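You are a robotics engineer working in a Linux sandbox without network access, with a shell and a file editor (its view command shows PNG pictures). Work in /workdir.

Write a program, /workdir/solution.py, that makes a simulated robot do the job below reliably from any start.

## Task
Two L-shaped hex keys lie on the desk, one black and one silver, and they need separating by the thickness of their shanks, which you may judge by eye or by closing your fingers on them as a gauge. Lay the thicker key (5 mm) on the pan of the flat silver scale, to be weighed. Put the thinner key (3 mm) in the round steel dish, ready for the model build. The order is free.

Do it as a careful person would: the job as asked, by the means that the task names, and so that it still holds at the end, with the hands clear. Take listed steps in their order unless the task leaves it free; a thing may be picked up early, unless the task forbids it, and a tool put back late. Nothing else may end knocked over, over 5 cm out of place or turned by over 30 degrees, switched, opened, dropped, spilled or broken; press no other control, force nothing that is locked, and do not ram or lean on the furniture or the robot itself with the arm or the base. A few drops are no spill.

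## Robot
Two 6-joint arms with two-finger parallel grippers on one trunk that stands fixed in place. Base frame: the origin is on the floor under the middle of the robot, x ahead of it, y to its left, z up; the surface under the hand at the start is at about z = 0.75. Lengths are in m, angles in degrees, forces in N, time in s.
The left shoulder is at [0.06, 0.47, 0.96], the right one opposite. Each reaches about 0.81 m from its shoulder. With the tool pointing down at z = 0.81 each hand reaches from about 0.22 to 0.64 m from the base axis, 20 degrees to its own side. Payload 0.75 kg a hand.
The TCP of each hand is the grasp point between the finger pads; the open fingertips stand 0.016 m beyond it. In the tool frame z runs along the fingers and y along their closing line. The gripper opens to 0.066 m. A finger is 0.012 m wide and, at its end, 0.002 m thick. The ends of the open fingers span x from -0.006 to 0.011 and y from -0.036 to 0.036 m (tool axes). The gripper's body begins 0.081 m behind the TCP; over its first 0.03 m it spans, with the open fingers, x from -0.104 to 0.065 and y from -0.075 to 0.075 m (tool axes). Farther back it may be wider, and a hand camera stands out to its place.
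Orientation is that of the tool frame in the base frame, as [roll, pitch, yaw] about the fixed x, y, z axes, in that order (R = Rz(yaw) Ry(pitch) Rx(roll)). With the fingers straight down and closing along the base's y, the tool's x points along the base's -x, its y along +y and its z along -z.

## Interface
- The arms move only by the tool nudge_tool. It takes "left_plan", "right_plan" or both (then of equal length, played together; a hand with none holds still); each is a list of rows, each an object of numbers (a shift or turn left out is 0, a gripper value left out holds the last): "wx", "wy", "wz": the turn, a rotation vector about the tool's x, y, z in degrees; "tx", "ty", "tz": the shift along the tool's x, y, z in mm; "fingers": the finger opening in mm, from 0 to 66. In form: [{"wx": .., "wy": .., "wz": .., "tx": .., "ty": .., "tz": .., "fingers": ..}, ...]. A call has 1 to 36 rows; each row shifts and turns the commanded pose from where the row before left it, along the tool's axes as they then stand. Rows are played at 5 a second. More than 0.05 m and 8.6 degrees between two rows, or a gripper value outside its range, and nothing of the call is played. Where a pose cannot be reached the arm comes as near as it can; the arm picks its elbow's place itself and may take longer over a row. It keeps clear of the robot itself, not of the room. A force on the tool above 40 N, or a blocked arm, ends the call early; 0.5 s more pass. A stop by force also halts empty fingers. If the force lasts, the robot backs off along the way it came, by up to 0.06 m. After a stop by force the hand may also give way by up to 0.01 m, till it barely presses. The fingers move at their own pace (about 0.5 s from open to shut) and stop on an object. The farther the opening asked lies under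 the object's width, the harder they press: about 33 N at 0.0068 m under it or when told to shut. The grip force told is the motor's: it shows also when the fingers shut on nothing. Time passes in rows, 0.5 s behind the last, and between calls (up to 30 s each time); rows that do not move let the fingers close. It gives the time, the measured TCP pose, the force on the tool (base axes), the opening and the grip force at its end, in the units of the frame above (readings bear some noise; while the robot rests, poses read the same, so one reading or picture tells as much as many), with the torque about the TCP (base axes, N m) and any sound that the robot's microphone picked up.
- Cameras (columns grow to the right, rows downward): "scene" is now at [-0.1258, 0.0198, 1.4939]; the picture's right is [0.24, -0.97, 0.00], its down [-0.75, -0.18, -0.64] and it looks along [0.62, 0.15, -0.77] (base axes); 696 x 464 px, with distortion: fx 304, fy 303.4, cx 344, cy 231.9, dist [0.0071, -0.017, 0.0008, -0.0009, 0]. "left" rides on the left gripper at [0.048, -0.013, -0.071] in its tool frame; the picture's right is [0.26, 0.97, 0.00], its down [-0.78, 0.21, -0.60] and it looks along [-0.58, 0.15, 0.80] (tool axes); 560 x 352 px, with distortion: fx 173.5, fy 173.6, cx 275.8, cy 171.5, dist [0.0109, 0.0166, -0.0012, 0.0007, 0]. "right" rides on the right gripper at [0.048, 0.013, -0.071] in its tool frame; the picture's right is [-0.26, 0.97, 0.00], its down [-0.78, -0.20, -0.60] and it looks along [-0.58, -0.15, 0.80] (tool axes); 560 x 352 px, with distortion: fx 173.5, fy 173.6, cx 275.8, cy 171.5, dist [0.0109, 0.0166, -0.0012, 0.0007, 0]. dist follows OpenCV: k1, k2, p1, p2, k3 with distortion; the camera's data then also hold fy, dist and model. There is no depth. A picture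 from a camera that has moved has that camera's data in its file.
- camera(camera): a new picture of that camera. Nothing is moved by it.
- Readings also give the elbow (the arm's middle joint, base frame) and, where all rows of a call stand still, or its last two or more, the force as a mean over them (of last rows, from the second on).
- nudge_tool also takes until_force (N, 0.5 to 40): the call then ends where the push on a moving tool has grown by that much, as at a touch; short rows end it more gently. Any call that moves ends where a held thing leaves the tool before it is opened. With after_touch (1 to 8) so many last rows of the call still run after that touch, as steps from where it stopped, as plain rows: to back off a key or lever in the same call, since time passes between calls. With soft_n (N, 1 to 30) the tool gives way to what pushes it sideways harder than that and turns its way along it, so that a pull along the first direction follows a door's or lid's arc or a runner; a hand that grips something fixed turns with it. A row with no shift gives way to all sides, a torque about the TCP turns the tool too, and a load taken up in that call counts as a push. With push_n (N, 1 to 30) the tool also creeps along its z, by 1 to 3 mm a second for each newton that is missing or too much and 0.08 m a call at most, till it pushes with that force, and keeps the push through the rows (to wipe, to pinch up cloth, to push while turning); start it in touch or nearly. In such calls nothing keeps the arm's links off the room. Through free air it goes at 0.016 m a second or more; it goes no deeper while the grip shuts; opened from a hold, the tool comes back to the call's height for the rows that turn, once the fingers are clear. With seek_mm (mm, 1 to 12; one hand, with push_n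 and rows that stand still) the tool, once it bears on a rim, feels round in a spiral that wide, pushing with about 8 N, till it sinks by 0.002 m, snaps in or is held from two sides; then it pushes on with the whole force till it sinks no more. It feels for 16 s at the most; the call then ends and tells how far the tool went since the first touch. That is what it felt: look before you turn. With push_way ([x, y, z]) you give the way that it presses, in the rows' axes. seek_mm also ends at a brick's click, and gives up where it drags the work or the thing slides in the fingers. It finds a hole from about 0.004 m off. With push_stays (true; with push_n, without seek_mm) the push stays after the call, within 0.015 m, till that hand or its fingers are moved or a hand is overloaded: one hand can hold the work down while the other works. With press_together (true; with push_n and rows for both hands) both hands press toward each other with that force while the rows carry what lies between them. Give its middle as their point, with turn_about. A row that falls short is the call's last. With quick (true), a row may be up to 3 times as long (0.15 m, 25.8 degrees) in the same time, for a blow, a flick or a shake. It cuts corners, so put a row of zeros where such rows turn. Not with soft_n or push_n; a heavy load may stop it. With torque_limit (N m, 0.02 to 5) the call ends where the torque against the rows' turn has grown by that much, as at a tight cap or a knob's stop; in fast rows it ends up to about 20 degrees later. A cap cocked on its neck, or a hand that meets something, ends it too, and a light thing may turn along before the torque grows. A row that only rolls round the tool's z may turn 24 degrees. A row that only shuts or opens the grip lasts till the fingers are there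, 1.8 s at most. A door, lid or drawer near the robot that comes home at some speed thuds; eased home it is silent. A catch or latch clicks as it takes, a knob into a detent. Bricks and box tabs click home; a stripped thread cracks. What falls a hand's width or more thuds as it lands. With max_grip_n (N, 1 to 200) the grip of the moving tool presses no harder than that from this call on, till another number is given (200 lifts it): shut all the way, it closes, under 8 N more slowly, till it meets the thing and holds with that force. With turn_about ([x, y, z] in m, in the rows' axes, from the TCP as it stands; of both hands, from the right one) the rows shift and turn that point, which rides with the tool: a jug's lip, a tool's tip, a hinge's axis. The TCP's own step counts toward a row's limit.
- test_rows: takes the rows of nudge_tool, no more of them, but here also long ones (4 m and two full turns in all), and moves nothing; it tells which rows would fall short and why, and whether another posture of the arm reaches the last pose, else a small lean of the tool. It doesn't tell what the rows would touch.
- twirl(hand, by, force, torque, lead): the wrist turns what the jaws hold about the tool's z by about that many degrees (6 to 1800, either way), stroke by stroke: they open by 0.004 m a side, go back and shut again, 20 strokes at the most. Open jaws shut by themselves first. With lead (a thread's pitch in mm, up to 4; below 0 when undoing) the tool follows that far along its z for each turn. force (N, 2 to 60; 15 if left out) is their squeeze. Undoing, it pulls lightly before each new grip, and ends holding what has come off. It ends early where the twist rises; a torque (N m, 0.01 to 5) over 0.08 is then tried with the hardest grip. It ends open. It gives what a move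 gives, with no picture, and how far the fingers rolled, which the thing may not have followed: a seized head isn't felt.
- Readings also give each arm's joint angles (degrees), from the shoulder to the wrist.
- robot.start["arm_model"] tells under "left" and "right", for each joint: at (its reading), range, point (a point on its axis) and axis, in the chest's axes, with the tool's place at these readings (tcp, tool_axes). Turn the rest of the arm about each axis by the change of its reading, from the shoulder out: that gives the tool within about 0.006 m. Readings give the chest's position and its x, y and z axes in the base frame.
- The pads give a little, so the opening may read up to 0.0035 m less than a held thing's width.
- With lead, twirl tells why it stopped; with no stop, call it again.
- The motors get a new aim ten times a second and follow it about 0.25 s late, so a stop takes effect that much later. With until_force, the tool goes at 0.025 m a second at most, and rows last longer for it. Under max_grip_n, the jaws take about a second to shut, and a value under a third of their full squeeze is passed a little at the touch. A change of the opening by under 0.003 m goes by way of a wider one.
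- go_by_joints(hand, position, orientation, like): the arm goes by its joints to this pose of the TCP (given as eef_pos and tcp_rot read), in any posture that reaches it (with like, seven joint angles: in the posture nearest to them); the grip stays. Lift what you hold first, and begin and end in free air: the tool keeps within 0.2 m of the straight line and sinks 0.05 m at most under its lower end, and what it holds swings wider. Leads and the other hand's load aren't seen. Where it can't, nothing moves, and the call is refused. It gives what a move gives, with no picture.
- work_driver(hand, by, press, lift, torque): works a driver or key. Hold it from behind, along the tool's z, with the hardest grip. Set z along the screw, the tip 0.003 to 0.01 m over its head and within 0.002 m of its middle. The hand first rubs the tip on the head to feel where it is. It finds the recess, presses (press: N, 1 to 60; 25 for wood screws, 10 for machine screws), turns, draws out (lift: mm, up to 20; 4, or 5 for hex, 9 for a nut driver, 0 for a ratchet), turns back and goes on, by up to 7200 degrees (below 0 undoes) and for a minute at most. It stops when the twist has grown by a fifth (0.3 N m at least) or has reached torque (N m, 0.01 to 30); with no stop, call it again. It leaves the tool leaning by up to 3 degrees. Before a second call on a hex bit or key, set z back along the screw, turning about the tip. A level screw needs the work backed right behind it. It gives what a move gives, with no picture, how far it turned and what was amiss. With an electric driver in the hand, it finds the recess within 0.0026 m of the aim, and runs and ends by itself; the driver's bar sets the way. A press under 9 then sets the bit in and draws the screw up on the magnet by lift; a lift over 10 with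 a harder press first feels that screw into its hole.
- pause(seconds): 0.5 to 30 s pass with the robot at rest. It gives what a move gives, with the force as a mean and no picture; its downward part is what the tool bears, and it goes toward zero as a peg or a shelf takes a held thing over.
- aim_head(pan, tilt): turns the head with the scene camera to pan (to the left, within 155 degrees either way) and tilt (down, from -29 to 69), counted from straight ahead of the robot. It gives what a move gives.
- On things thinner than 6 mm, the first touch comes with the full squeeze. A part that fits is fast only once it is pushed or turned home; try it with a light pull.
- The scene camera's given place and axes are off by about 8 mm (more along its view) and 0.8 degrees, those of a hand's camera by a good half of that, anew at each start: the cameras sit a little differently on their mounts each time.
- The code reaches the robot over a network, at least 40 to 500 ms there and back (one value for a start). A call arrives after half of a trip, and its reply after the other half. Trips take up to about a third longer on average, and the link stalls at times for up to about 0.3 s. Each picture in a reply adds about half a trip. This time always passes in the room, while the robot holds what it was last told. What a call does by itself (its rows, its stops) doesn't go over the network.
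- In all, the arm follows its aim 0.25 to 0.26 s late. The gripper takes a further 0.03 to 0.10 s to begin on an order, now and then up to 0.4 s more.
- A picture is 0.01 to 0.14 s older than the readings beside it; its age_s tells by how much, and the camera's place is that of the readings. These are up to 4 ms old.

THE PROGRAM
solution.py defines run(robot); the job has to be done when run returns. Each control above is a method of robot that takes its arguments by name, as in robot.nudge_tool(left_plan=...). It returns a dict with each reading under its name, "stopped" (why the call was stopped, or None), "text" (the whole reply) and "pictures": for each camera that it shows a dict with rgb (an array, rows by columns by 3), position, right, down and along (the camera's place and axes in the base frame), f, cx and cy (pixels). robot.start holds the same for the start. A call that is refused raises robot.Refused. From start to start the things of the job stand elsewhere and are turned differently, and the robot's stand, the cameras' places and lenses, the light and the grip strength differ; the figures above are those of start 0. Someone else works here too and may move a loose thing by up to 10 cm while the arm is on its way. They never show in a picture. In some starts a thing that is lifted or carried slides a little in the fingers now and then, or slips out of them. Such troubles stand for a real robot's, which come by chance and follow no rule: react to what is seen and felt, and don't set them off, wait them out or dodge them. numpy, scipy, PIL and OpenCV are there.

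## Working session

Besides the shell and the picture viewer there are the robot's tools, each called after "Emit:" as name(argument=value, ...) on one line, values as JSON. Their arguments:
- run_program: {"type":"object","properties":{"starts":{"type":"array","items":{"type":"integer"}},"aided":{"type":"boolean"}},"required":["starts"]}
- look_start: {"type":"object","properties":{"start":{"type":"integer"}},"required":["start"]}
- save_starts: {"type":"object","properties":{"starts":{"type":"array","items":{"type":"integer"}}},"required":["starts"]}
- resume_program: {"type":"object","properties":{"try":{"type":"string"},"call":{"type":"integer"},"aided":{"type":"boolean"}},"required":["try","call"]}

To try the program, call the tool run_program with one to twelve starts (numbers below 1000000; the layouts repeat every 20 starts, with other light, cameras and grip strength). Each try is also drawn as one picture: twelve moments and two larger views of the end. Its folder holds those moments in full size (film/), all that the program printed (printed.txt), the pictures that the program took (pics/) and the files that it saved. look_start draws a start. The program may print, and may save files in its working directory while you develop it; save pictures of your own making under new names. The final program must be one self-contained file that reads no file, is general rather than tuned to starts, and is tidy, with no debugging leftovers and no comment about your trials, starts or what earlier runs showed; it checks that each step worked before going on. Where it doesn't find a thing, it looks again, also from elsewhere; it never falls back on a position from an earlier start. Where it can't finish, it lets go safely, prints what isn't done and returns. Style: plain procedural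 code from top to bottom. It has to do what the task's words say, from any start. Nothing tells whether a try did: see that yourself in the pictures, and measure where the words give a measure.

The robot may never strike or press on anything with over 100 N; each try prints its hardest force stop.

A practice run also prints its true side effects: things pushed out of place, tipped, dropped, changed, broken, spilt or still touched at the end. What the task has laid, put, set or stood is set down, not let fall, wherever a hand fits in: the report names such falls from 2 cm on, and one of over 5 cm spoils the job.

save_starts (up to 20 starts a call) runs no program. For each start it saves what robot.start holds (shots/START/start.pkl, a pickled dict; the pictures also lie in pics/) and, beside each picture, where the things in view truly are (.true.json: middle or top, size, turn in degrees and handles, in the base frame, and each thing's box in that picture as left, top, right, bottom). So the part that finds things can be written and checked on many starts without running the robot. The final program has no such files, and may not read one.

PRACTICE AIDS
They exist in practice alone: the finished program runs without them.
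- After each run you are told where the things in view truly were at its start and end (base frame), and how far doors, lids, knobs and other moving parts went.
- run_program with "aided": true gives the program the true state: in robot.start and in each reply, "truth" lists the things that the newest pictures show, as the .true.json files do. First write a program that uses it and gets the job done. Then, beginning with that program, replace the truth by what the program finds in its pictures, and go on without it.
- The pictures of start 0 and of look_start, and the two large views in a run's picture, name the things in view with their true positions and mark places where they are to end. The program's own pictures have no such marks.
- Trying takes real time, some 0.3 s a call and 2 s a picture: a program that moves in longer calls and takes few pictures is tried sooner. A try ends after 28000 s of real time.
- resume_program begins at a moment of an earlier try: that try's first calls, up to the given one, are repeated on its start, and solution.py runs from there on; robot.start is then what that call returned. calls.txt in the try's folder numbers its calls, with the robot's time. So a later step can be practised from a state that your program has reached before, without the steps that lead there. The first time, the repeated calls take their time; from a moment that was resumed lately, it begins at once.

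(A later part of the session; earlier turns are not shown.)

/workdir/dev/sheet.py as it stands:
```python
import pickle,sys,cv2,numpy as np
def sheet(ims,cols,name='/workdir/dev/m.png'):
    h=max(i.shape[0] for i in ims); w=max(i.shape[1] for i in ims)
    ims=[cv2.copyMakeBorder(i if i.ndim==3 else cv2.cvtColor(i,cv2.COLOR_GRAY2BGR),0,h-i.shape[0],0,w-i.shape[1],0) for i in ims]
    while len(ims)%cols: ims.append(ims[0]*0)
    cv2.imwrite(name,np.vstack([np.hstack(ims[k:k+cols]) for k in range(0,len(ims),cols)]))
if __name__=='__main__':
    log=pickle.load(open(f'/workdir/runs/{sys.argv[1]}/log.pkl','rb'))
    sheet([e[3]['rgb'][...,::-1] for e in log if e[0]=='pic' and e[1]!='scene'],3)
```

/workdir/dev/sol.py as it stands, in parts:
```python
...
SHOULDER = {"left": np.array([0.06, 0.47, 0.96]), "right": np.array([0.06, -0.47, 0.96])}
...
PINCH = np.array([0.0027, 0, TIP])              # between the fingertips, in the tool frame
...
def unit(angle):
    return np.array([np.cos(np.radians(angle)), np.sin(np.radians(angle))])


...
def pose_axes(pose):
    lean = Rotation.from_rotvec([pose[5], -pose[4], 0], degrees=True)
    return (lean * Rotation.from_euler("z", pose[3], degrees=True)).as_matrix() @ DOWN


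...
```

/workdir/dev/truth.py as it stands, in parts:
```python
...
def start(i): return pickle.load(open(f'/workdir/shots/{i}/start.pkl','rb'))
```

```bash
cd /workdir/dev; python3 show.py 005_start5 2; ls /workdir/runs/005_start5 /workdir/runs/005_start5/film; cat /workdir/runs/005_start5/printed.txt
```

```text
   park 2.5 left meas [300.1 423.  977.3  -0.2  -0.8  -0.6] off [ 0.1  0.  -2.7] w 65.9 F14 
   park 4.5 right meas [ 300.8 -420.9  978.2   -0.    -0.6    0.2] off [ 0.8  2.1 -1.8] w 65.9 F14 
  pic0 deliver head | scale 0.43 (588,74) -0 s0.99
  pic1 deliver head | thick 0.83 (421,38) 50 s0.99 ; thin 0.70 (460,-257) -13 s0.99
   look_at 10.9 left meas [532.2 117.7 961.1 -36.4  15.9 -12.6] off [-1.   2.7  5.1] w 65.9 F26 
  pic2 look_at left [532.2 117.7 961.1 -36.4] | scale 0.20 (605,48) -2 s1.03
   look_at 12.9 left meas [544.9 107.9 913.1 -36.4  15.6 -12.4] off [-2.   3.2  4.2] w 65.9 F23 
  pic3 look_at left [544.9 107.9 913.1 -36.4] | scale 0.22 (602,50) -3 s1.04
   look_at 15.2 left meas [416.5  45.6 888.5 -50.    3.1  -3.5] off [1.7 0.6 6.8] w 65.9 F16 
  pic4 look_at left [416.5  45.6 888.5 -50. ] | thick 0.86 (425,13) 49 s0.98 ; thin 0.35 (433,66) -49 s0.96
   line_up 18.9 left meas [ 429.9   20.3  805.6 -130.7    1.2   -4.9] off [0.1 1.5 5.6] w 65.9 F25 
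  pic5 line_up left [ 429.9   20.3  805.6 -130.7] | thick 0.79 (402,-44) 48 s1.04 ; thin 0.41 (412,11) -52 s0.99
   line_up 20.6 left meas [ 409.2  -36.7  805.6 -132.    -1.3  -10.9] off [2.7 1.6 5.6] w 65.9 F32 
   line_up 21.6 left meas [ 407.1  -39.9  801.9 -132.1   -1.2  -11.1] off [ 3.3 -0.2  7.5] w 65.9 F8 
  pic6 line_up left [ 407.1  -39.9  801.9 -132.1] | thick 0.86 (399,-56) 48 s1.02 ; thick 0.41 (400,9) -50 s1.02
   line_up 23.0 left meas [ 405.9  -51.6  776.2 -131.9    0.5  -12.6] off [ 2.4 -0.7  8.2] w 21.8 F8 
   line_up 24.0 left meas [ 404.5  -51.8  768.6 -131.9    0.7  -12.8] off [ 3.4 -1.4  8.7] w 21.8 F7 
  pic7 line_up left [ 404.5  -51.8  768.6 -131.9] | thick 0.84 (397,-56) 48 s1.04 ; thin 0.50 (408,-1) -51 s0.99
  touch 5.4: 765.9/9 763.2/9 760.6/10 755.6/8 755.4/11 755.4/14 F [-13.7, 20.3, 9.7] lean [  0.6 -12.5]
   pick_up 29.9 left meas [ 403.9  -51.8  754.7 -131.7    0.5  -12.4] off [ 2.9 -1.4 13.8] w 10.5 F33 
   pick_up 31.4 left meas [ 405.5  -54.3  754.9 -131.6    0.9  -13.2] off [ 4.5 -3.9 15.1] w 4.8 F19 
   pick_up 33.0 left meas [ 398.6  -44.6  772.3 -131.6   -1.1  -10.4] off [ -3.2   6.1 -25.7] w 4.8 F13 
   pick_up 33.9 left meas [ 407.1  -56.6  828.8 -131.7    0.4  -12.6] off [2.  0.1 5. ] w 0.0 F33 
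   pick_up 34.9 left meas [ 404.9  -53.   813.3 -131.6   -0.1  -11.8] off [ 5.1 -2.3 20.3] w 0.0 F19 stopped in row 3 (left hand): the held thing left the tool; the commanded pose is now the measured one
pick_up left False t=34.9 w=0.0
deliver thick False t=34.9 
   park 36.3 left meas [ 398.   -43.6  861.3 -131.4   -1.2  -10.5] off [ -1.4   1.  -18.7] w 0.0 F8 
   park 41.0 left meas [300.6 421.1 977.4  -0.1   0.1  -1.6] off [ 0.6 -1.9 -2.6] w 65.9 F14 
  pic8 deliver head | scale 0.42 (587,74) -0 s1.00
  pic9 deliver head | thick 0.83 (443,-60) 35 s0.99 ; thin 0.71 (460,-257) -13 s0.99
   look_at 47.6 right meas [513.4  -3.5 932.8  45.2  22.   22.4] off [ 0.1 -1.7 -4.8] w 65.9 F27 
  pic10 look_at right [513.4  -3.5 932.8  45.2] | scale 0.35 (590,68) 2 s0.98
   look_at 49.8 right meas [440.9 -64.2 883.4  46.7   3.2   3.2] off [4.5 2.3 1.8] w 65.9 F5 
  pic11 look_at right [440.9 -64.2 883.4  46.7] | thick 0.83 (446,-64) 36 s0.96 ; thin 0.36 (465,-14) -62 s0.98
   line_up 51.6 right meas [447.6 -59.7 798.   36.4   1.8   1.3] off [-3.9 -0.3 -2. ] w 65.9 F24 
  pic12 line_up right [447.6 -59.7 798.   36.4] | thick 0.82 (447,-64) 36 s0.94 ; thick 0.41 (458,0) -61 s1.06
   line_up 53.1 right meas [452.9 -57.5 770.   36.2   2.3   1.9] off [0.5 2.6 2. ] w 21.8 F7 
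   line_up 54.1 right meas [452.  -59.8 765.6  36.1   2.2   1.9] off [ 0.1  2.9 -0.4] w 21.8 F8 
  pic13 line_up right [452.  -59.8 765.6  36.1] | thick 0.67 (444,-68) 36 s1.04 ; thin 0.35 (529,-12) 178 s1.00
  touch -1.3: 764.0/1 761.8/2 759.3/2 754.1/0 751.9/1 749.4/1 748.8/4 748.8/7 748.7/10 F [0.6, -0.4, 16.2] lean [2.5 2. ]
   pick_up 62.3 right meas [453.1 -59.7 748.6  36.1   2.6   2.2] off [ 1.2  3.  10.5] w 11.5 F16 
   pick_up 63.8 right meas [453.  -59.  748.8  36.    2.7   2.3] off [ 1.1  3.7 11.7] w 4.8 F27 
   pick_up 65.6 right meas [443.3 -68.3 770.9  35.9   0.3  -0.2] off [ -6.7  -4.6 -27.1] w 4.8 F13 
   pick_up 66.5 right meas [449.3 -63.7 797.5  35.8   0.2  -0.4] off [ -7.5  -4.6 -27.6] w 4.8 F9 
pick_up right True t=66.5 w=4.8
lay right False t=66.5 w=4.8
   carry 67.7 right meas [444.8 -68.9 777.5  35.7   0.4  -0.1] off [ -4.4  -5.2 -24.5] w 4.8 F30 
   carry 68.6 right meas [448.7 -64.5 798.8  35.8   0.3  -0.3] off [ -5.   -6.  -27.7] w 4.8 F8 
   carry 69.8 right meas [445.7 -67.9 779.9  35.7   0.6   0. ] off [ -4.4  -4.1 -22.1] w 4.8 F29 
   carry 70.7 right meas [448.5 -64.8 797.5  35.7   0.3  -0.1] off [ -5.9  -5.2 -26.6] w 4.8 F8 
   set_down 71.9 right meas [450.9 -62.8 771.9  35.7   2.2   1.9] off [0.9 1.  1.9] w 4.8 F7 
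  touch -1.3: 768.9/2 765.4/1 760.6/-0 759.2/1 755.3/0 753.3/1 750.0/1 748.8/3 748.8/6 748.7/9 F [-3.8, -3.2, 15.0] lean [2.4 2. ]
   set_down 81.2 right meas [451.4 -61.9 748.8  35.8   2.5   2. ] off [1.4 1.8 8.8] w 12.0 F4 
   set_down 82.9 right meas [443.8 -70.7 761.   35.6   0.5  -0.2] off [ -6.   -7.6 -27.7] w 12.0 F10 
   set_down 83.9 right meas [450.  -63.8 788.5  35.6   0.6  -0.3] off [ -5.7  -8.2 -28. ] w 12.0 F9 
deliver thick False t=83.9 
   park 85.2 right meas [436.1 -77.5 852.1  35.6  -1.6  -2.5] off [ -4.4  -3.8 -27.9] w 12.0 F11 
   park 86.2 right meas [441.5 -71.5 890.   35.6  -0.7  -1.6] off [ -3.3  -1.7 -17.9] w 12.0 F16 
   park 88.9 right meas [ 303.  -421.2  975.1    0.1   -0.7    0.1] off [ 3.   1.8 -4.9] w 65.5 F14 
  pic14 deliver head | scale 0.42 (587,75) 0 s1.00
  pic15 deliver head | thick 0.81 (439,-63) 34 s1.02 ; thin 0.70 (460,-257) -13 s0.99
   look_at 95.5 right meas [512.8  -4.5 934.   45.2  22.   22.7] off [-0.3 -3.  -3.7] w 65.5 F26 
  pic16 look_at right [512.8  -4.5 934.   45.2] | scale 0.34 (590,67) 2 s0.97
   look_at 97.8 right meas [436.8 -67.7 878.8  47.    1.2   1.2] off [ 0.9 -1.3 -3.1] w 65.5 F26 
  pic17 look_at right [436.8 -67.7 878.8  47. ] | thick 0.86 (442,-67) 35 s0.97 ; thin 0.36 (463,-17) -63 s0.98
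   line_up 99.7 right meas [444.2 -64.3 795.3  35.2  -0.5  -0.6] off [-3.9 -1.3 -4.7] w 65.5 F26 
   line_up 100.6 right meas [449.7 -61.9 799.5  34.9  -0.4  -0.5] off [-2.4 -0.2 -5.1] w 65.5 F28 
  pic18 line_up right [449.7 -61.9 799.5  34.9] | thick 0.83 (443,-69) 35 s0.99 ; thick 0.44 (457,-5) -62 s1.01
   line_up 102.2 right meas [448.9 -63.8 768.4  34.7  -0.1   0. ] off [0.4 0.8 0.4] w 21.8 F8 
  pic19 line_up right [448.9 -63.8 768.4  34.7] | thick 0.70 (443,-69) 35 s0.96 ; thick 0.43 (547,-11) -176 s0.99
  touch -1.7: 765.7/1 762.7/1 758.4/-1 756.8/1 753.2/0 751.1/1 748.5/2 748.4/4 748.4/7 748.3/10 F [-10.0, -9.7, 17.6] lean [-0.1  0. ]
   pick_up 111.1 right meas [447.5 -62.1 748.5  34.9  -0.1   0.4] off [-1.   2.5 11.5] w 11.5 F21 
   pick_up 112.7 right meas [448.5 -61.6 748.6  34.6   0.2   0.5] off [-0.   3.1 12.6] w 4.8 F27 
   pick_up 114.4 right meas [439.5 -71.2 769.8  34.7  -2.2  -2.3] off [ -9.   -6.  -28.2] w 0.0 F8 
   pick_up 115.3 right meas [443.6 -69.2 777.5  34.6  -1.9  -1.9] off [-13.9 -10.  -48.7] w 0.0 F12 stopped in row 2 (right hand): the held thing left the tool; the commanded pose is now the measured one
pick_up right False t=115.3 w=0.0
deliver thick False t=115.3 
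   park 116.9 right meas [427.9 -84.  858.3  34.7  -3.4  -3.5] off [ -5.1  -3.7 -21.7] w 0.0 F8 
   park 117.8 right meas [433.9 -77.7 892.9  34.8  -2.5  -2.5] off [-4.2 -1.2 -8.8] w 0.0 F18 
   park 120.6 right meas [ 299.5 -422.7  976.4    0.2   -0.1    0.7] off [-0.5  0.3 -3.6] w 65.7 F13 
  pic20 deliver head | dish 0.41 (475,-127) 111 s1.01
  pic21 deliver head | thick 0.81 (427,-67) 36 s0.99 ; thin 0.70 (460,-257) -12 s0.99
   look_at 126.1 right meas [ 472.9 -129.5  903.8   39.2    0.1    0.5] off [-1.6 -2.8  2.8] w 65.7 F24 
  pic22 look_at right [ 472.9 -129.5  903.8   39.2] | dish 0.51 (477,-130) 8 s1.00
   look_at 127.9 right meas [ 456.5 -256.3  870.6   28.1   -1.2   -0.2] off [ -3.7   0.3 -11.4] w 65.7 F20 
  pic23 look_at right [ 456.5 -256.3  870.6   28.1] | thin 0.82 (465,-259) -13 s0.99
   line_up 130.1 right meas [ 468.6 -256.4  805.3  -12.5    0.5    0.8] off [-0.8  3.5  5.3] w 65.7 F7 
   line_up 131.0 right meas [ 469.5 -258.6  801.2  -12.8    0.6    0.8] off [-0.8  4.8  6.5] w 65.7 F6 
  pic24 line_up right [ 469.5 -258.6  801.2  -12.8] | thin 0.83 (465,-260) -13 s0.98 ; thin 0.37 (494,-173) 15 s0.96
   line_up 132.8 right meas [ 470.  -258.7  773.7  -12.8    0.6    0.7] off [0.4 2.7 5.7] w 21.6 F7 
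   line_up 133.7 right meas [ 469.  -259.8  768.5  -12.6    0.7    0.8] off [-0.3  4.3  6.2] w 21.6 F7 
  pic25 line_up right [ 469.  -259.8  768.5  -12.6] | thin 0.73 (465,-261) -13 s0.97 ; thin 0.35 (497,-172) 19 s0.96
  touch -0.3: 764.8/5 761.4/5 757.8/4 756.1/6 752.9/6 749.8/5 749.7/8 749.7/11 F [-4.4, -1.7, 15.1] lean [0.7 0.9]
   pick_up 141.1 right meas [ 468.6 -265.   749.5  -12.8    0.2    0.4] off [-0.6 -0.9 12.2] w 10.7 F24 
   pick_up 141.8 right meas [ 469.5 -265.4  749.7  -12.8    0.4    0.3] off [ 0.3 -1.3 13.4] w 2.1 F5 stopped in row 2 (right hand): the force on the tool passed its limit at 40 N (the readings are from after the stop); the commanded pose is now the measured one
   pick_up 143.4 right meas [ 463.7 -267.   783.4  -12.8   -1.7   -0.8] off [ -6.   -4.9 -14.6] w 2.1 F9 
   pick_up 144.3 right meas [ 469.9 -261.6  797.8  -12.8   -1.7   -0.8] off [ -5.8  -4.4 -14.8] w 2.1 F10 
pick_up right True t=144.3 w=2.1
   carry 145.7 right meas [ 468.5 -263.9  792.5    8.6   -1.3   -0.7] off [-1.4 -2.3 -9.5] w 2.1 F19 
   carry 147.2 right meas [ 476.  -192.8  805.8    9.1    0.3   -0.1] off [ 0.8 -1.8  3.8] w 2.1 F20 
   carry 148.8 right meas [ 481.8 -122.2  806.     9.1    0.2   -0.2] off [ 1.2 -1.8  4. ] w 2.1 F24 
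  pic26 lay right [ 481.8 -122.2  806.     9.1] | dish 0.54 (478,-131) 128 s0.99
   set_down 149.9 right meas [ 484.6 -119.9  782.5    9.1    0.5    0.1] off [3.5 1.6 8.5] w 2.1 F7 
   set_down 150.8 right meas [ 480.8 -123.   771.4    9.1    0.4   -0. ] off [3.4 0.  5.9] w 2.1 F9 
  touch -1.0: 770.2/8 767.0/7 764.9/8 761.6/8 757.8/7 754.9/7 753.4/9 753.0/11 F [4.6, 3.1, 10.7] lean [0.8 0.2]
   set_down 158.8 right meas [ 481.5 -122.3  753.2    9.1    0.9    0.2] off [ 4.   0.8 11.6] w 12.2 F9 
   set_down 160.5 right meas [ 474.9 -128.1  772.1    9.1   -1.5   -1.6] off [ -6.6  -5.8 -21.1] w 12.2 F9 
   set_down 161.5 right meas [ 483.2 -122.1  796.3    9.1   -1.2   -1.4] off [ -4.8  -5.7 -18. ] w 12.2 F9 
lay right True t=161.5 w=12.2
   lies_on 162.4 right meas [ 477.1 -127.3  801.7    9.2   -2.6   -2.6] off [ -3.3  -2.9 -18.3] w 12.2 F24 
   lies_on 164.2 right meas [ 474.4 -133.   827.3   39.    -1.3   -1.4] off [ -3.1  -2.3 -16.7] w 65.9 F27 
  pic27 lies_on right [ 474.4 -133.   827.3   39. ] | thin 0.31 (458,-130) -167 s1.01
   lies_on 165.5 right meas [ 473.9 -133.2  873.4   39.1   -1.4   -1.6] off [ -3.7  -2.5 -20.6] w 65.9 F9 
  pic28 lies_on right [ 473.9 -133.2  873.4   39.1] | 
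lies_on right False t=165.5 w=65.9
deliver thin True t=165.5 
   park 168.3 right meas [ 303.1 -421.4  980.1    0.1   -0.2    0.2] off [3.1 1.6 0.1] w 65.9 F15 
/workdir/runs/005_start5:
calls.txt
film
film.png
log.pkl
pics
printed.txt
solution.py

/workdir/runs/005_start5/film:
00_0s.png
01_8s.png
02_24s.png
03_41s.png
04_50s.png
05_66s.png
06_89s.png
07_98s.png
08_115s.png
09_123s.png
10_146s.png
11_168s.png
The fingers gauge 4.8 mm: the thick key.
The fingers gauge 4.8 mm: the thick key.
The fingers gauge 4.8 mm: the thick key.
The thick key is not laid on the scale.
The fingers gauge 2.1 mm: the thin key.
The thin key is laid in the dish.
```

View /workdir/runs/005_start5/film.png

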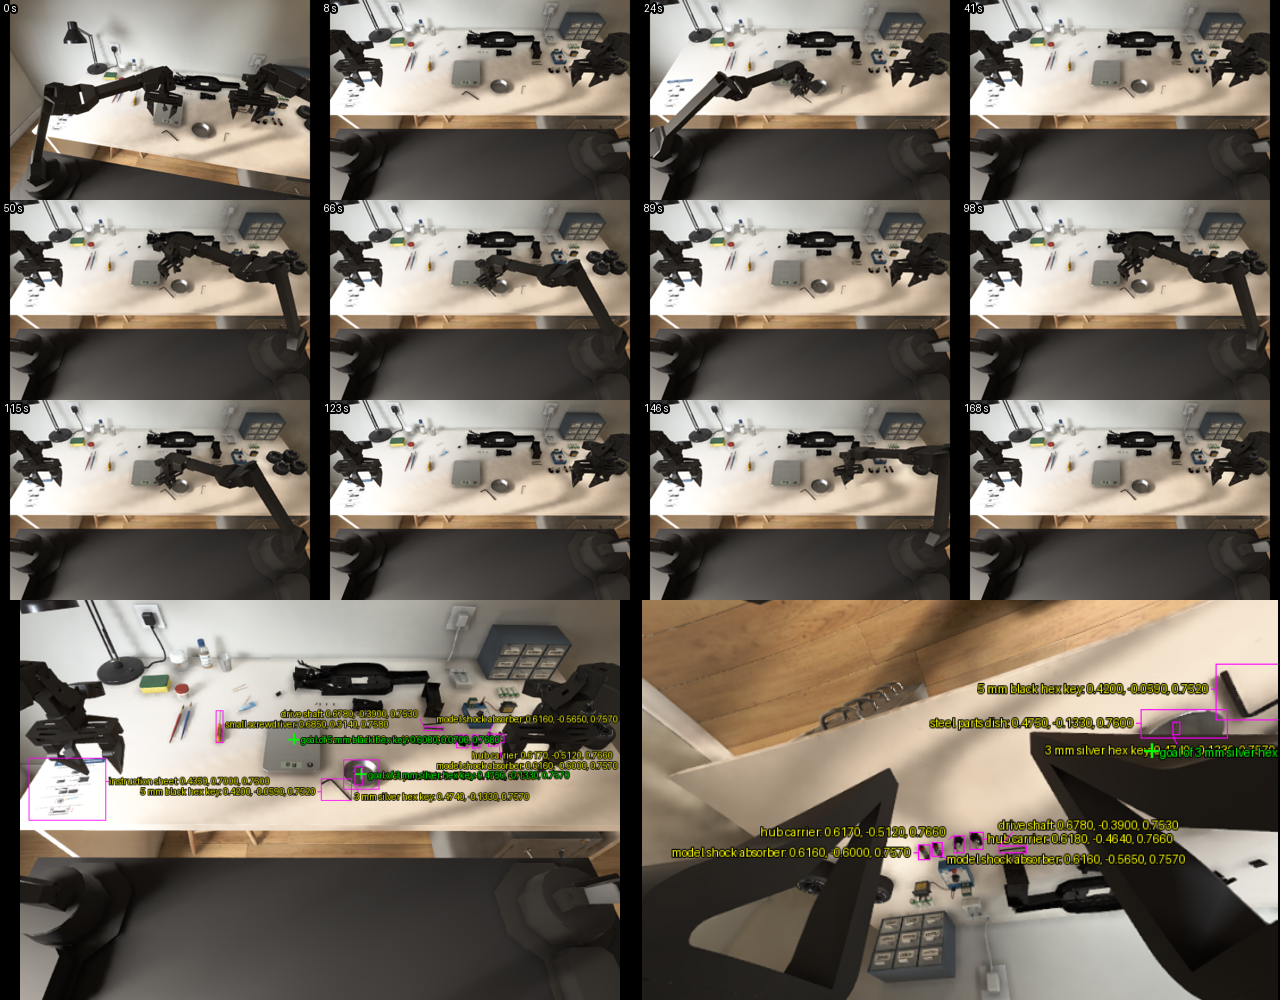

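```bash
cd /workdir/dev; cat sheet.py truth.py; ls /workdir/shots/0 /workdir/shots/0/pics; python3 - <<'E'
import json,glob
for s in range(20):
    names={}
    for f in glob.glob(f'/workdir/shots/{s}/pics/*.true.json'):
        d=json.load(open(f))
        if s==0 and 'scene' in f: print(json.dumps(d)[:1500])
E
```

```text
import pickle,sys,cv2,numpy as np
def sheet(ims,cols,name='/workdir/dev/m.png'):
    h=max(i.shape[0] for i in ims); w=max(i.shape[1] for i in ims)
    ims=[cv2.copyMakeBorder(i if i.ndim==3 else cv2.cvtColor(i,cv2.COLOR_GRAY2BGR),0,h-i.shape[0],0,w-i.shape[1],0) for i in ims]
    while len(ims)%cols: ims.append(ims[0]*0)
    cv2.imwrite(name,np.vstack([np.hstack(ims[k:k+cols]) for k in range(0,len(ims),cols)]))
if __name__=='__main__':
    log=pickle.load(open(f'/workdir/runs/{sys.argv[1]}/log.pkl','rb'))
    sheet([e[3]['rgb'][...,::-1] for e in log if e[0]=='pic' and e[1]!='scene'],3)
import json,pickle
def truth(i):
    d={}
    for c in ['scene','left','right']:
        t=json.load(open(f'/workdir/shots/{i}/pics/000_{c}.true.json'))
        for o in t['things']:
            d[o['name']]=o
    return d
def start(i): return pickle.load(open(f'/workdir/shots/{i}/start.pkl','rb'))
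/workdir/shots/0:
pics
start.pkl

/workdir/shots/0/pics:
000_left.json
000_left.png
000_left.true.json
000_right.json
000_right.png
000_right.true.json
000_scene.json
000_scene.png
000_scene.true.json
{"time_s": 0.0, "things": [{"name": "5 mm black hex key", "centre": [0.356, 0.022, 0.752], "size": [0.095, 0.036, 0.005], "yaw": -27.0, "tilt": 0, "foot_top_z": [0.75, 0.755], "handles": [[0.341, 0.013, 0.752]], "box": [377, 255, 396, 283]}, {"name": "parts scale pan", "top": [0.608, 0.12, 0.768], "size": [0.146, 0.14], "yaw": -90.0}, {"name": "3 mm silver hex key", "centre": [0.486, -0.108, 0.751], "size": [0.065, 0.023, 0.003], "yaw": -175.0, "tilt": 0, "foot_top_z": [0.75, 0.753], "box": [429, 234, 436, 250]}, {"name": "steel parts dish", "centre": [0.584, -0.245, 0.76], "size": [0.104, 0.101, 0.021], "yaw": -78.0, "tilt": 0, "foot_top_z": [0.75, 0.771], "box": [463, 210, 498, 237]}, {"name": "parts scale tare button", "centre": [0.504, 0.065, 0.769], "handles": [[0.504, 0.065, 0.771]], "moves": "slides", "axis": [0.0, 0.0, -1.0], "now": -0.0, "shut_open": [0.0, 0.002], "box": [375, 221, 381, 227]}, {"name": "parts scale", "centre": [0.59, 0.12, 0.759], "size": [0.17, 0.22, 0.018], "yaw": -90.0, "tilt": 0, "foot_top_z": [0.75, 0.768], "box": [334, 180, 395, 232]}, {"name": "hub carrier", "centre": [0.618, -0.414, 0.766], "size": [0.02, 0.046, 0.033], "yaw": -70.0, "tilt": 0, "foot_top_z": [0.75, 0.783], "box": [529, 222, 540, 233]}, {"name": "drive shaft", "centre": [0.678, -0.34, 0.753], "size": [0.064, 0.01, 0.006], "yaw": -94.0, "tilt": 0, "foot_top_z": [0.75, 0.756], "box": [497, 208, 517, 213]}]}
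```

```bash
cd /workdir/dev; python3 - <<'E'
import pickle,cv2
from sheet import sheet
log=pickle.load(open('/workdir/runs/005_start5/log.pkl','rb'))
ims=[e[3]['rgb'][...,::-1] for e in log if e[0]=='out' and e[1] in('head_picture','hand_picture')]
sheet([ims[i] for i in (2,3,7,13,19,25,26,27,28)],3)
E
```

```text
(no output)
```

View /workdir/dev/m.png

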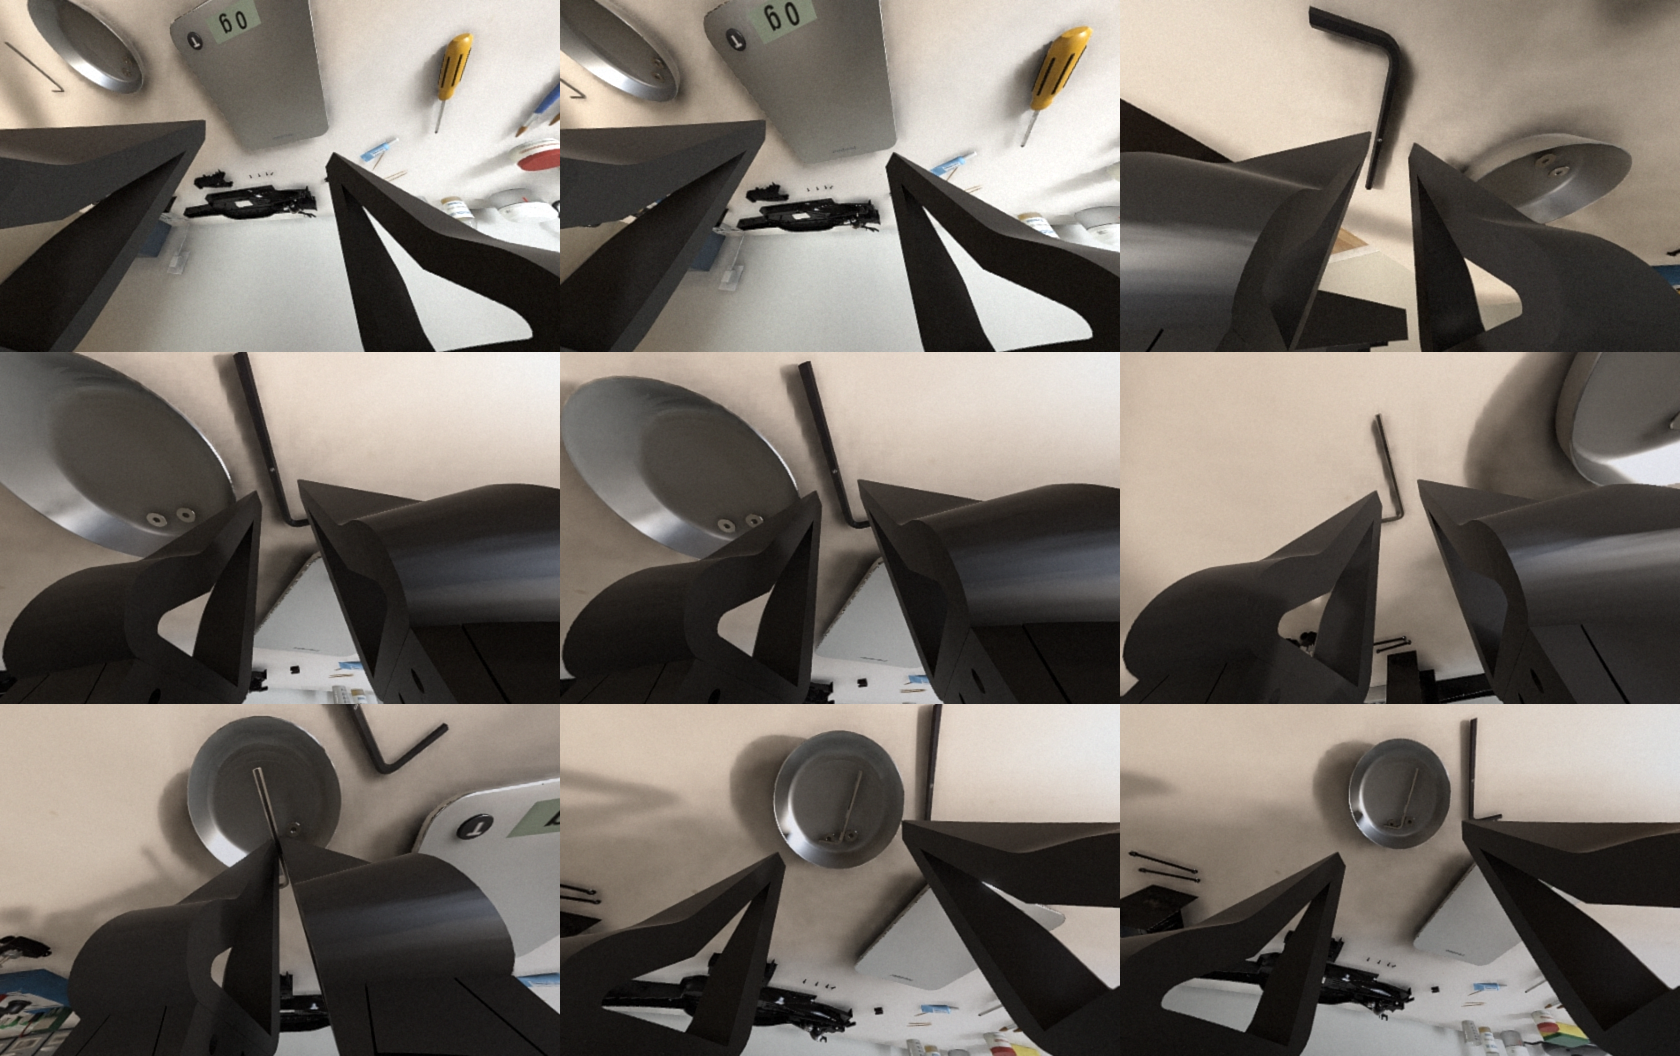

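```bash
cd /workdir/dev; python3 - <<'E'
import pickle,numpy as np
from sol import *
from truth import start
np.set_printoptions(precision=3,suppress=True,linewidth=200)
s=start(0); m=s['arm_model']['left']
for k,v in m.items(): print(k,v)
np.set_printoptions(precision=1,suppress=True,linewidth=200)
def joints(hand,p):
    f=pose_axes(p)[:,2]; w=p[:3]-pose_axes(p)@PINCH-0.2*f-SHOULDER[hand]
    span=np.linalg.norm(w); yaw=np.degrees(np.arctan2(w[1],w[0])); el=np.degrees(np.arcsin(w[2]/span))
    a,b=0.306,0.300
    p1=np.degrees(np.arccos(np.clip((a*a+span**2-b*b)/(2*a*span),-1,1))); p2=np.degrees(np.arccos(np.clip((b*b+span**2-a*a)/(2*b*span),-1,1)))
    pitch=np.degrees(np.arctan2(f[:2]@unit(yaw),-f[2]))
    return np.array([yaw,el+p1,-(p1+p2),pitch-(el-p2)]),span
log=pickle.load(open('/workdir/runs/005_start5/log.pkl','rb'))
prev={}
for e in log:
    if e[0]=='out' and e[1]=='command':
        h=e[2][0]; s=e[4]; qm,span=joints(h,s['meas'][h]); qc,_=joints(h,e[2][1])
        if h in prev: print(h[0],s['t'],'moved',qm-prev[h],'lag',qc-qm,f'{span:.3f}',np.array(s['reading'][h+'_joint angles'])[[0,1,3,5]]+qm*[1 if h=='left' else -1,1,1,1])
        prev[h]=qm
E
```

```text
at [53.53, 24.64, 0.0, 64.94, -0.01, 91.25, 53.42]
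range [[-175.0, 175.0], [-104.0, 70.0], [0.0, 0.0], [2.0, 178.0], [-175.0, 175.0], [-105.0, 126.0], [-175.0, 175.0]]
point [[0.06, 0.47, -0.048], [0.06, 0.47, 0.0], [0.06, 0.47, 0.0], [0.1665, 0.3259, 0.2479], [0.2854, 0.1651, 0.2493], [0.3448, 0.0846, 0.2501], [0.3439, 0.0859, 0.1453]]
axis [[0.0, 0.0, -1.0], [0.8042, 0.5944, 0.0], [0.0, 0.0, 0.0], [0.8042, 0.5944, 0.0], [-0.5944, 0.8042, -0.0073], [0.8042, 0.5944, 0.0001], [0.0085, -0.0116, 0.9999]]
slides [False, False, False, False, False, False, False]
tcp [0.3432, 0.087, 0.0503]
tool_axes [[-1.0, 0.0011, 0.0077], [0.0012, 0.9999, 0.0116], [-0.0077, 0.0116, -0.9999]]
l 10.9 moved [-26.2 -53.   64.4   9.7] lag [-0.4 -0.9  0.7 -0.1] 0.556 [ 0.  78.8 11.1 90.1]
l 12.9 moved [-0.  -5.5  0.5  4.6] lag [-0.4 -1.   0.9  0.2] 0.557 [-0.  78.9 11.1 90.2]
l 15.2 moved [-13.5  -1.8   0.7 -14.1] lag [-0.1 -0.8  0.1 -0. ] 0.558 [-0.  78.8 11.2 90. ]
l 18.9 moved [ -0.  -11.6   5.6   5.8] lag [-0.1 -0.8  0.4  0.3] 0.569 [-0.  78.8 11.2 90. ]
l 20.6 moved [-3.  -6.7 12.6 -2.4] lag [-0.3 -0.6  0.2  0.2] 0.588 [ 0.1 78.9 11.1 90.1]
l 21.6 moved [-0.3 -0.5  0.2  0.5] lag [-0.2 -0.4 -0.7  0.6] 0.589 [ 0.  78.8 11.2 90.1]
l 23.0 moved [-1.  -2.  -1.2  5.6] lag [-0.1 -1.   0.6 -0.3] 0.587 [-0.  78.8 11.2 90.1]
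l 24.0 moved [-0.1 -0.1 -1.3  1.6] lag [-0.1 -0.9  0.3 -0.3] 0.585 [ 0.  78.9 11.1 90.3]
l 25.0 moved [-0.  -0.2 -0.1  0.2] lag [-0.1 -1.   0.3 -0.2] 0.585 [ 0.  78.8 11.1 90.2]
l 25.8 moved [-0.  -0.2 -0.1  0.3] lag [-0.1 -1.1  0.4 -0.2] 0.585 [-0.  78.8 11.1 90.2]
l 26.5 moved [ 0.  -0.2 -0.2  0.3] lag [-0.1 -1.2  0.5 -0.2] 0.585 [ 0.  78.9 11.2 90.2]
l 27.2 moved [-0.  -0.4 -0.2  0.3] lag [-0.1 -1.1  0.7 -0.2] 0.585 [-0.  78.9 11.  90.3]
l 28.0 moved [ 0.  -0.1  0.2  0.1] lag [-0.1 -1.3  0.5  0. ] 0.585 [ 0.  78.9 11.1 90.2]
l 28.7 moved [-0.  -0.1  0.2 -0.1] lag [-0.1 -1.5  0.4  0.4] 0.585 [ 0.  78.8 11.2 90.1]
l 29.9 moved [-0.  -0.5  0.8 -0.4] lag [-0.1 -1.1 -0.4  0.9] 0.586 [-0.  78.9 10.9 90.4]
l 31.4 moved [ 0.   0.  -0.1  0.9] lag [-0.1 -1.2 -0.3  0.1] 0.586 [ 0.  78.9 11.  90.3]
l 33.0 moved [ 0.   1.4  1.  -5.9] lag [-0.1  2.   0.8 -0.8] 0.587 [ 0.  78.8 11.1 90.2]
l 33.9 moved [-0.   1.   8.5 -6.8] lag [-0.1 -1.   1.2 -0.9] 0.597 [ 0.  78.9 11.2 90.1]
l 34.9 moved [ 0.  -0.2 -2.4  1.6] lag [-0.3  1.3 -6.5  5.5] 0.594 [ 0.1 78.9 11.  90.2]
l 36.3 moved [ 0.   3.7  2.1 -7.5] lag [ 0.   2.2 -0.9  0.4] 0.597 [ 0.1 78.8 11.2 90.1]
l 41.0 moved [ 44.4  77.4 -91.6   6.7] lag [-0.9  0.   0.5 -0.9] 0.340 [-0.  78.8 11.3 90. ]
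r 47.6 moved [ 34.8 -60.   67.7  24.2] lag [0.  0.3 0.1 0.2] 0.563 [ 0.  78.8 11.  90.2]
r 49.8 moved [  1.   -1.2  -1.6 -24.1] lag [ 0.1  0.7 -1.6  0.4] 0.560 [ 0.  78.7 11.2 90.1]
r 51.6 moved [-0.1 -9.3  0.8  6.1] lag [-0.2  0.2  0.1  0.6] 0.562 [-0.  78.9 11.1 90.1]
r 53.1 moved [-0.2 -2.9  0.1  3.7] lag [-0.1  0.3 -1.1  0.7] 0.562 [ 0.  78.8 11.2 90. ]
r 54.1 moved [-0.1  0.1 -1.   0.9] lag [-0.1  0.6 -1.2  0.6] 0.560 [ 0.  78.9 11.1 90.2]
r 55.2 moved [-0.  -0.  -0.2  0.4] lag [-0.1  0.4 -1.   0.6] 0.559 [-0.  78.9 11.1 90.1]
r 55.9 moved [-0.  -0.2 -0.1  0.4] lag [-0.1  0.3 -1.   0.5] 0.559 [-0.  78.9 11.1 90.1]
r 56.6 moved [ 0.  -0.1 -0.4  0.4] lag [-0.1  0.1 -0.6  0.4] 0.558 [-0.  78.9 11.  90.2]
r 57.4 moved [-0.  -0.6  0.2  0. ] lag [-0.   0.4 -0.8  0.7] 0.559 [-0.  78.8 11.1 90. ]
r 58.1 moved [-0.  -0.1 -0.2  0.6] lag [-0.   0.2 -0.7  0.4] 0.558 [ 0.  78.9 11.  90.1]
r 58.9 moved [-0.  -0.3  0.1  0.2] lag [-0.   0.2 -0.8  0.5] 0.558 [ 0.  78.9 11.2 90.2]
r 59.6 moved [ 0.  -0.  -0.1  0.3] lag [-0.  -0.  -0.7  0.5] 0.558 [ 0.  78.8 11.1 90.2]
r 60.4 moved [-0. -0.  0. -0.] lag [-0.  -0.3 -0.7  0.8] 0.558 [ 0.  78.8 11.1 90.1]
r 61.1 moved [-0. -0.  0. -0.] lag [-0.  -0.6 -0.7  1.1] 0.558 [ 0.  78.8 11.1 90. ]
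r 62.3 moved [ 0.1  0.  -0.1  0.3] lag [-0.1 -0.8 -0.6  1. ] 0.558 [-0.  78.8 11.  90.1]
r 63.8 moved [ 0.   0.  -0.   0.1] lag [-0.1 -0.9 -0.6  1. ] 0.558 [ 0.  79.  10.9 90.2]
r 65.6 moved [ 0.1  2.2  0.1 -5.8] lag [-0.1  3.  -0.5  0.4] 0.558 [-0.  78.8 11.1 90. ]
r 66.5 moved [-0.1  0.1  5.2 -5.5] lag [-0.2  2.8  0.   0.3] 0.569 [-0.  78.9 11.2 90. ]
r 67.7 moved [-0.1  0.6 -5.1  5. ] lag [ 0.1  2.9 -0.7  0.5] 0.559 [ 0.  78.9 11.  90.2]
r 68.6 moved [ 0.1  0.   4.3 -4.5] lag [0.1 2.8 0.1 0.1] 0.567 [-0.  78.8 11.1 90.1]
r 69.8 moved [-0.   0.1 -3.9  4.3] lag [ 0.   2.7 -0.8  0.6] 0.559 [ 0.  78.9 11.1 90. ]
r 70.7 moved [-0.   0.1  3.4 -3.8] lag [0.  2.6 0.2 0. ] 0.566 [ 0.  78.8 11.1 90.1]
r 71.9 moved [-0.  -0.3 -4.5  7.6] lag [ 0.1  0.2 -0.8  0.6] 0.557 [-0.  78.8 11.1 90.1]
r 72.6 moved [-0.  -0.3  0.   0.3] lag [ 0.1  0.2 -0.9  0.7] 0.557 [-0.  78.8 11.2 90. ]
r 73.4 moved [ 0.  -0.2 -0.3  0.5] lag [ 0.1  0.2 -0.7  0.5] 0.556 [-0.  78.9 11.1 90.1]
r 74.1 moved [ 0.  -0.5  0.1  0. ] lag [ 0.1  0.4 -0.8  0.8] 0.557 [-0.1 78.8 11.3 90. ]
r 74.8 moved [-0.  -0.1 -0.2  0.5] lag [ 0.1  0.2 -0.7  0.6] 0.556 [-0.  78.8 11.2 90. ]
r 75.6 moved [-0.  -0.4 -0.1  0.3] lag [ 0.1  0.3 -0.6  0.6] 0.556 [-0.  78.9 11.1 90.1]
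r 76.3 moved [ 0.  -0.2 -0.   0.4] lag [ 0.1  0.2 -0.6  0.5] 0.556 [-0.1 78.8 11.1 90.1]
r 77.1 moved [ 0.  -0.3  0.   0.2] lag [ 0.1  0.2 -0.7  0.6] 0.556 [-0.1 78.9 11.1 90. ]
r 77.8 moved [-0.  -0.1  0.   0.1] lag [ 0.1  0.1 -0.7  0.8] 0.556 [-0.1 78.8 11.2 90. ]
r 78.6 moved [-0.   0.  -0.1  0.1] lag [ 0.1 -0.3 -0.6  1. ] 0.556 [-0.  78.9 11.2 90.1]
r 79.3 moved [ 0.  -0.1  0.1  0.2] lag [ 0.1 -0.5 -0.7  1.1] 0.556 [-0.  78.8 11.1 90. ]
r 81.2 moved [ 0.1  0.  -0.1  0.1] lag [ 0.  -0.6 -0.7  1. ] 0.556 [ 0.  78.8 11.2 90.1]
r 82.9 moved [ 0.   1.3 -0.1 -4.2] lag [ 0.1  2.7  0.4 -0.3] 0.556 [ 0.  78.9 11.1 90.2]
r 83.9 moved [ 0.1  0.   5.5 -5.5] lag [ 0.1  2.2  1.3 -0.7] 0.567 [ 0.  78.8 11.2 90.1]
r 85.2 moved [ 0.   6.3  0.3 -9.6] lag [-0.   2.8  0.3 -0. ] 0.567 [-0.  78.9 11.  90.2]
r 86.2 moved [ 0.   0.2  6.9 -5.9] lag [-0.1  1.3  1.  -0.5] 0.579 [-0.  78.8 11.1 90.1]
r 88.9 moved [-35.4  65.6 -76.9  12.3] lag [-0.1  1.4 -0.2 -0.5] 0.343 [-0.  78.8 11.2 90.1]
r 95.5 moved [ 34.7 -58.8  67.   24.1] lag [ 0.2 -0.2  1.  -0.3] 0.562 [ 0.  78.8 11.1 90. ]
r 97.8 moved [  1.1  -3.2   1.1 -27.8] lag [ 0.1  0.3  0.  -0. ] 0.564 [-0.  78.8 11.1 90.1]
r 99.7 moved [-0.4 -9.4  1.6  5.3] lag [-0.2  0.2  0.5  0.1] 0.567 [-0.  78.8 11.3 90. ]
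r 100.6 moved [-0.2 -1.   2.8 -1.6] lag [-0.2  0.5 -0.   0.1] 0.572 [ 0.  78.9 11.1 90.1]
r 102.2 moved [-0.2 -1.4 -3.4  5.4] lag [ 0.   0.3 -0.6  0.4] 0.566 [-0.  78.7 11.3 89.9]
r 103.2 moved [ 0.  -0.2 -0.2  0.4] lag [ 0.   0.2 -0.5  0.4] 0.565 [-0.  78.9 11.1 90. ]
r 104.0 moved [-0.  -0.1 -0.3  0.5] lag [ 0.   0.  -0.2  0.3] 0.565 [-0.  78.8 11.2 90. ]
r 104.7 moved [-0.  -0.4 -0.1  0.2] lag [ 0.1  0.1 -0.1  0.4] 0.565 [-0.  78.8 11.1 90.1]
r 105.5 moved [ 0.  -0.1 -0.   0.5] lag [ 0.  -0.  -0.1  0.2] 0.565 [-0.  78.9 11.1 90.2]
r 106.2 moved [ 0.  -0.4  0.1  0.1] lag [ 0.   0.1 -0.3  0.4] 0.565 [-0.  78.8 11.2 90.1]
r 107.0 moved [ 0.  -0.2 -0.   0.3] lag [ 0.   0.  -0.2  0.4] 0.565 [-0.  78.8 11.1 90.1]
r 107.7 moved [-0.  -0.3  0.   0.3] lag [ 0.  -0.  -0.3  0.5] 0.565 [-0.  78.8 11.1 90.1]
r 108.5 moved [ 0.   0.  -0.1  0.2] lag [ 0.  -0.4 -0.2  0.6] 0.564 [-0.  78.9 11.  90.1]
r 109.2 moved [-0. -0.  0. -0.] lag [ 0.  -0.6 -0.2  0.9] 0.565 [-0.  78.8 11.1 90.1]
r 110.0 moved [ 0. -0.  0. -0.] lag [ 0.  -0.9 -0.2  1.2] 0.565 [-0.  78.8 11.1 90.1]
r 111.1 moved [0.1 0.  0.  0.2] lag [-0.1 -1.  -0.2  1.1] 0.565 [ 0.  78.8 11.1 90. ]
r 112.7 moved [0.  0.  0.  0.3] lag [-0.1 -1.2 -0.2  0.9] 0.565 [ 0.  78.9 11.  90.1]
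r 114.4 moved [ 0.1  1.8  0.5 -6. ] lag [-0.2  2.7  0.4  0.1] 0.566 [-0.1 78.9 11.1 90. ]
r 115.3 moved [-0.2 -0.1  1.7 -1.2] lag [-0.3  1.5  6.8 -5.5] 0.569 [ 0.  78.8 11.2 90. ]
r 116.9 moved [ 0.1  9.  -1.6 -9.5] lag [-0.1  1.4  1.7 -1. ] 0.566 [ 0.  78.8 11.2 90.1]
r 117.8 moved [-0.   0.1  6.6 -5.3] lag [-0.2 -0.1  2.  -1. ] 0.577 [ 0.  78.9 11.1 90.2]
r 120.6 moved [-35.8  66.  -76.6  14.1] lag [ 0.5  0.1  0.7 -0.7] 0.339 [-0.  78.8 11.3 90. ]
r 126.1 moved [ 29.  -59.6  66.9  -7. ] lag [ 0.2 -1.3  1.8 -0.9] 0.560 [ 0.  78.8 11.2 90. ]
r 127.9 moved [-11.3  14.5 -31.8  15.6] lag [-0.1  1.1  0.6 -0.5] 0.475 [-0.  78.8 11.1 90.1]
r 130.1 moved [-1.  -6.3 -3.2 11.5] lag [-0.2 -0.9  0.4 -0.4] 0.464 [ 0.  78.8 11.2 90. ]
r 131.0 moved [-0.3 -0.4 -0.3  0.7] lag [-0.4 -1.   0.3 -0.2] 0.463 [ 0.  78.8 11.3 89.9]
r 132.8 moved [-0.  -3.1 -0.6  3.6] lag [-0.1 -0.9  0.3 -0.3] 0.461 [ 0.  78.9 11.2 90. ]
r 133.7 moved [-0.1 -0.3 -0.7  1.1] lag [-0.3 -1.   0.5 -0.4] 0.459 [-0.  78.8 11.3 90.1]
r 134.7 moved [-0.  -0.4 -0.   0.3] lag [-0.3 -0.9  0.5 -0.4] 0.459 [-0.  78.8 11.2 90. ]
r 135.4 moved [-0.  -0.4 -0.1  0.5] lag [-0.3 -0.9  0.5 -0.4] 0.459 [ 0.  78.8 11.2 90.1]
r 136.2 moved [-0.  -0.5  0.1  0.2] lag [-0.2 -0.8  0.4 -0.2] 0.459 [-0.  78.8 11.3 89.9]
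r 136.9 moved [-0.  -0.1 -0.1  0.5] lag [-0.2 -1.   0.5 -0.4] 0.458 [-0.  78.9 11.1 90. ]
r 137.7 moved [ 0.  -0.4  0.   0.4] lag [-0.2 -0.9  0.5 -0.4] 0.458 [-0.  78.9 11.2 90. ]
r 138.4 moved [-0.1 -0.4 -0.1  0.5] lag [-0.2 -1.   0.6 -0.5] 0.458 [ 0.  78.8 11.2 90.1]
r 139.2 moved [ 0.   0.  -0.   0.1] lag [-0.2 -1.3  0.6 -0.2] 0.458 [-0.  78.8 11.1 90.1]
r 139.9 moved [-0.   0.  -0.   0.1] lag [-0.2 -1.7  0.6  0.1] 0.458 [ 0.  78.8 11.1 90.1]
r 141.1 moved [-0.4 -0.  -0.  -0.7] lag [ 0.2 -1.8  0.6  0.9] 0.458 [-0.  78.8 11.2 90. ]
r 141.8 moved [-0.   0.   0.   0.1] lag [ 0.2 -2.   0.6  0.9] 0.458 [ 0.  78.8 11.2 90.1]
r 143.4 moved [ 0.2  3.5  1.4 -7.3] lag [ 0.2  1.6  0.5 -0.2] 0.463 [ 0.  78.8 11.2 90. ]
r 144.3 moved [ 0.3  0.3  2.8 -3.1] lag [ 0.2  1.5  0.6 -0.2] 0.472 [-0.  78.8 11.2 90.1]
r 145.7 moved [-0.  -0.  -1.2  1.6] lag [ 0.2  1.5 -0.6  0.6] 0.468 [ 0.  78.8 11.3 90. ]
r 147.2 moved [ 6.9 -4.7 11.8 -5.4] lag [ 0.1 -0.6  0.3  0.1] 0.505 [-0.  78.9 11.2 90.1]
r 148.8 moved [ 5.8 -9.7 18.4 -8.9] lag [ 0.1 -0.4  0.   0.3] 0.552 [ 0.  78.8 11.2 90. ]
r 149.9 moved [-0.  -2.5  0.   2.8] lag [ 0.  -0.3 -1.2  1. ] 0.552 [ 0.  78.8 11.1 90.1]
r 150.8 moved [ 0.  -0.  -2.3  2.1] lag [ 0.1 -0.2 -0.8  0.7] 0.547 [ 0.  78.8 11.1 90.1]
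r 151.6 moved [-0.   0.  -0.3  0.5] lag [ 0.1 -0.5 -0.5  0.5] 0.547 [ 0.  78.8 11.1 90.2]
r 152.3 moved [ 0.  -0.3 -0.1  0.3] lag [ 0.1 -0.6 -0.4  0.6] 0.546 [-0.  78.9 11.1 90.1]
r 153.1 moved [-0.1 -0.2 -0.   0.3] lag [ 0.1 -0.7 -0.4  0.7] 0.546 [ 0.  78.9 11.1 90.1]
r 153.8 moved [ 0.  -0.3 -0.1  0.3] lag [ 0.1 -0.7 -0.4  0.6] 0.546 [-0.  78.8 11.2 90. ]
r 154.6 moved [-0.  -0.4 -0.   0.3] lag [ 0.1 -0.6 -0.3  0.6] 0.546 [ 0.  78.8 11.2 90. ]
r 155.3 moved [ 0.  -0.3 -0.   0.3] lag [ 0.1 -0.6 -0.3  0.6] 0.546 [ 0.  78.8 11.1 90.1]
r 156.1 moved [ 0.  -0.2  0.   0.2] lag [ 0.1 -0.8 -0.3  0.7] 0.546 [-0.  78.8 11.1 90. ]
r 156.8 moved [-0.   0.  -0.1  0.5] lag [ 0.1 -1.1 -0.2  0.6] 0.546 [ 0.  78.9 11.1 90.1]
r 158.8 moved [ 0. -0.  0.  0.] lag [ 0.1 -1.1 -0.2  0.5] 0.546 [-0.  78.9 11.1 90. ]
r 160.5 moved [-0.1  1.3  1.3 -5.6] lag [-0.1  1.7  1.  -0.6] 0.549 [ 0.  78.9 11.1 90.1]
r 161.5 moved [-0.  -0.   5.  -4.7] lag [ 0.   1.2  1.2 -0.6] 0.559 [-0.  78.8 11.3 90. ]
r 162.4 moved [ 0.   0.6 -0.2 -2.3] lag [-0.   2.  -0.2  0.1] 0.559 [-0.  78.9 11.  90.2]
r 164.2 moved [-0.2  4.8 -4.1  1. ] lag [-0.1  1.9 -0.2  0.2] 0.550 [-0.  78.9 11.2 90.1]
r 165.5 moved [ 0.   2.6  4.2 -7. ] lag [-0.2  1.7  0.9 -0.5] 0.559 [ 0.  78.8 11.1 90.1]
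r 168.3 moved [-28.3  62.  -65.4   5.4] lag [-0.   0.8 -0.7  0.1] 0.345 [-0.1 78.8 11.2 90.1]
```

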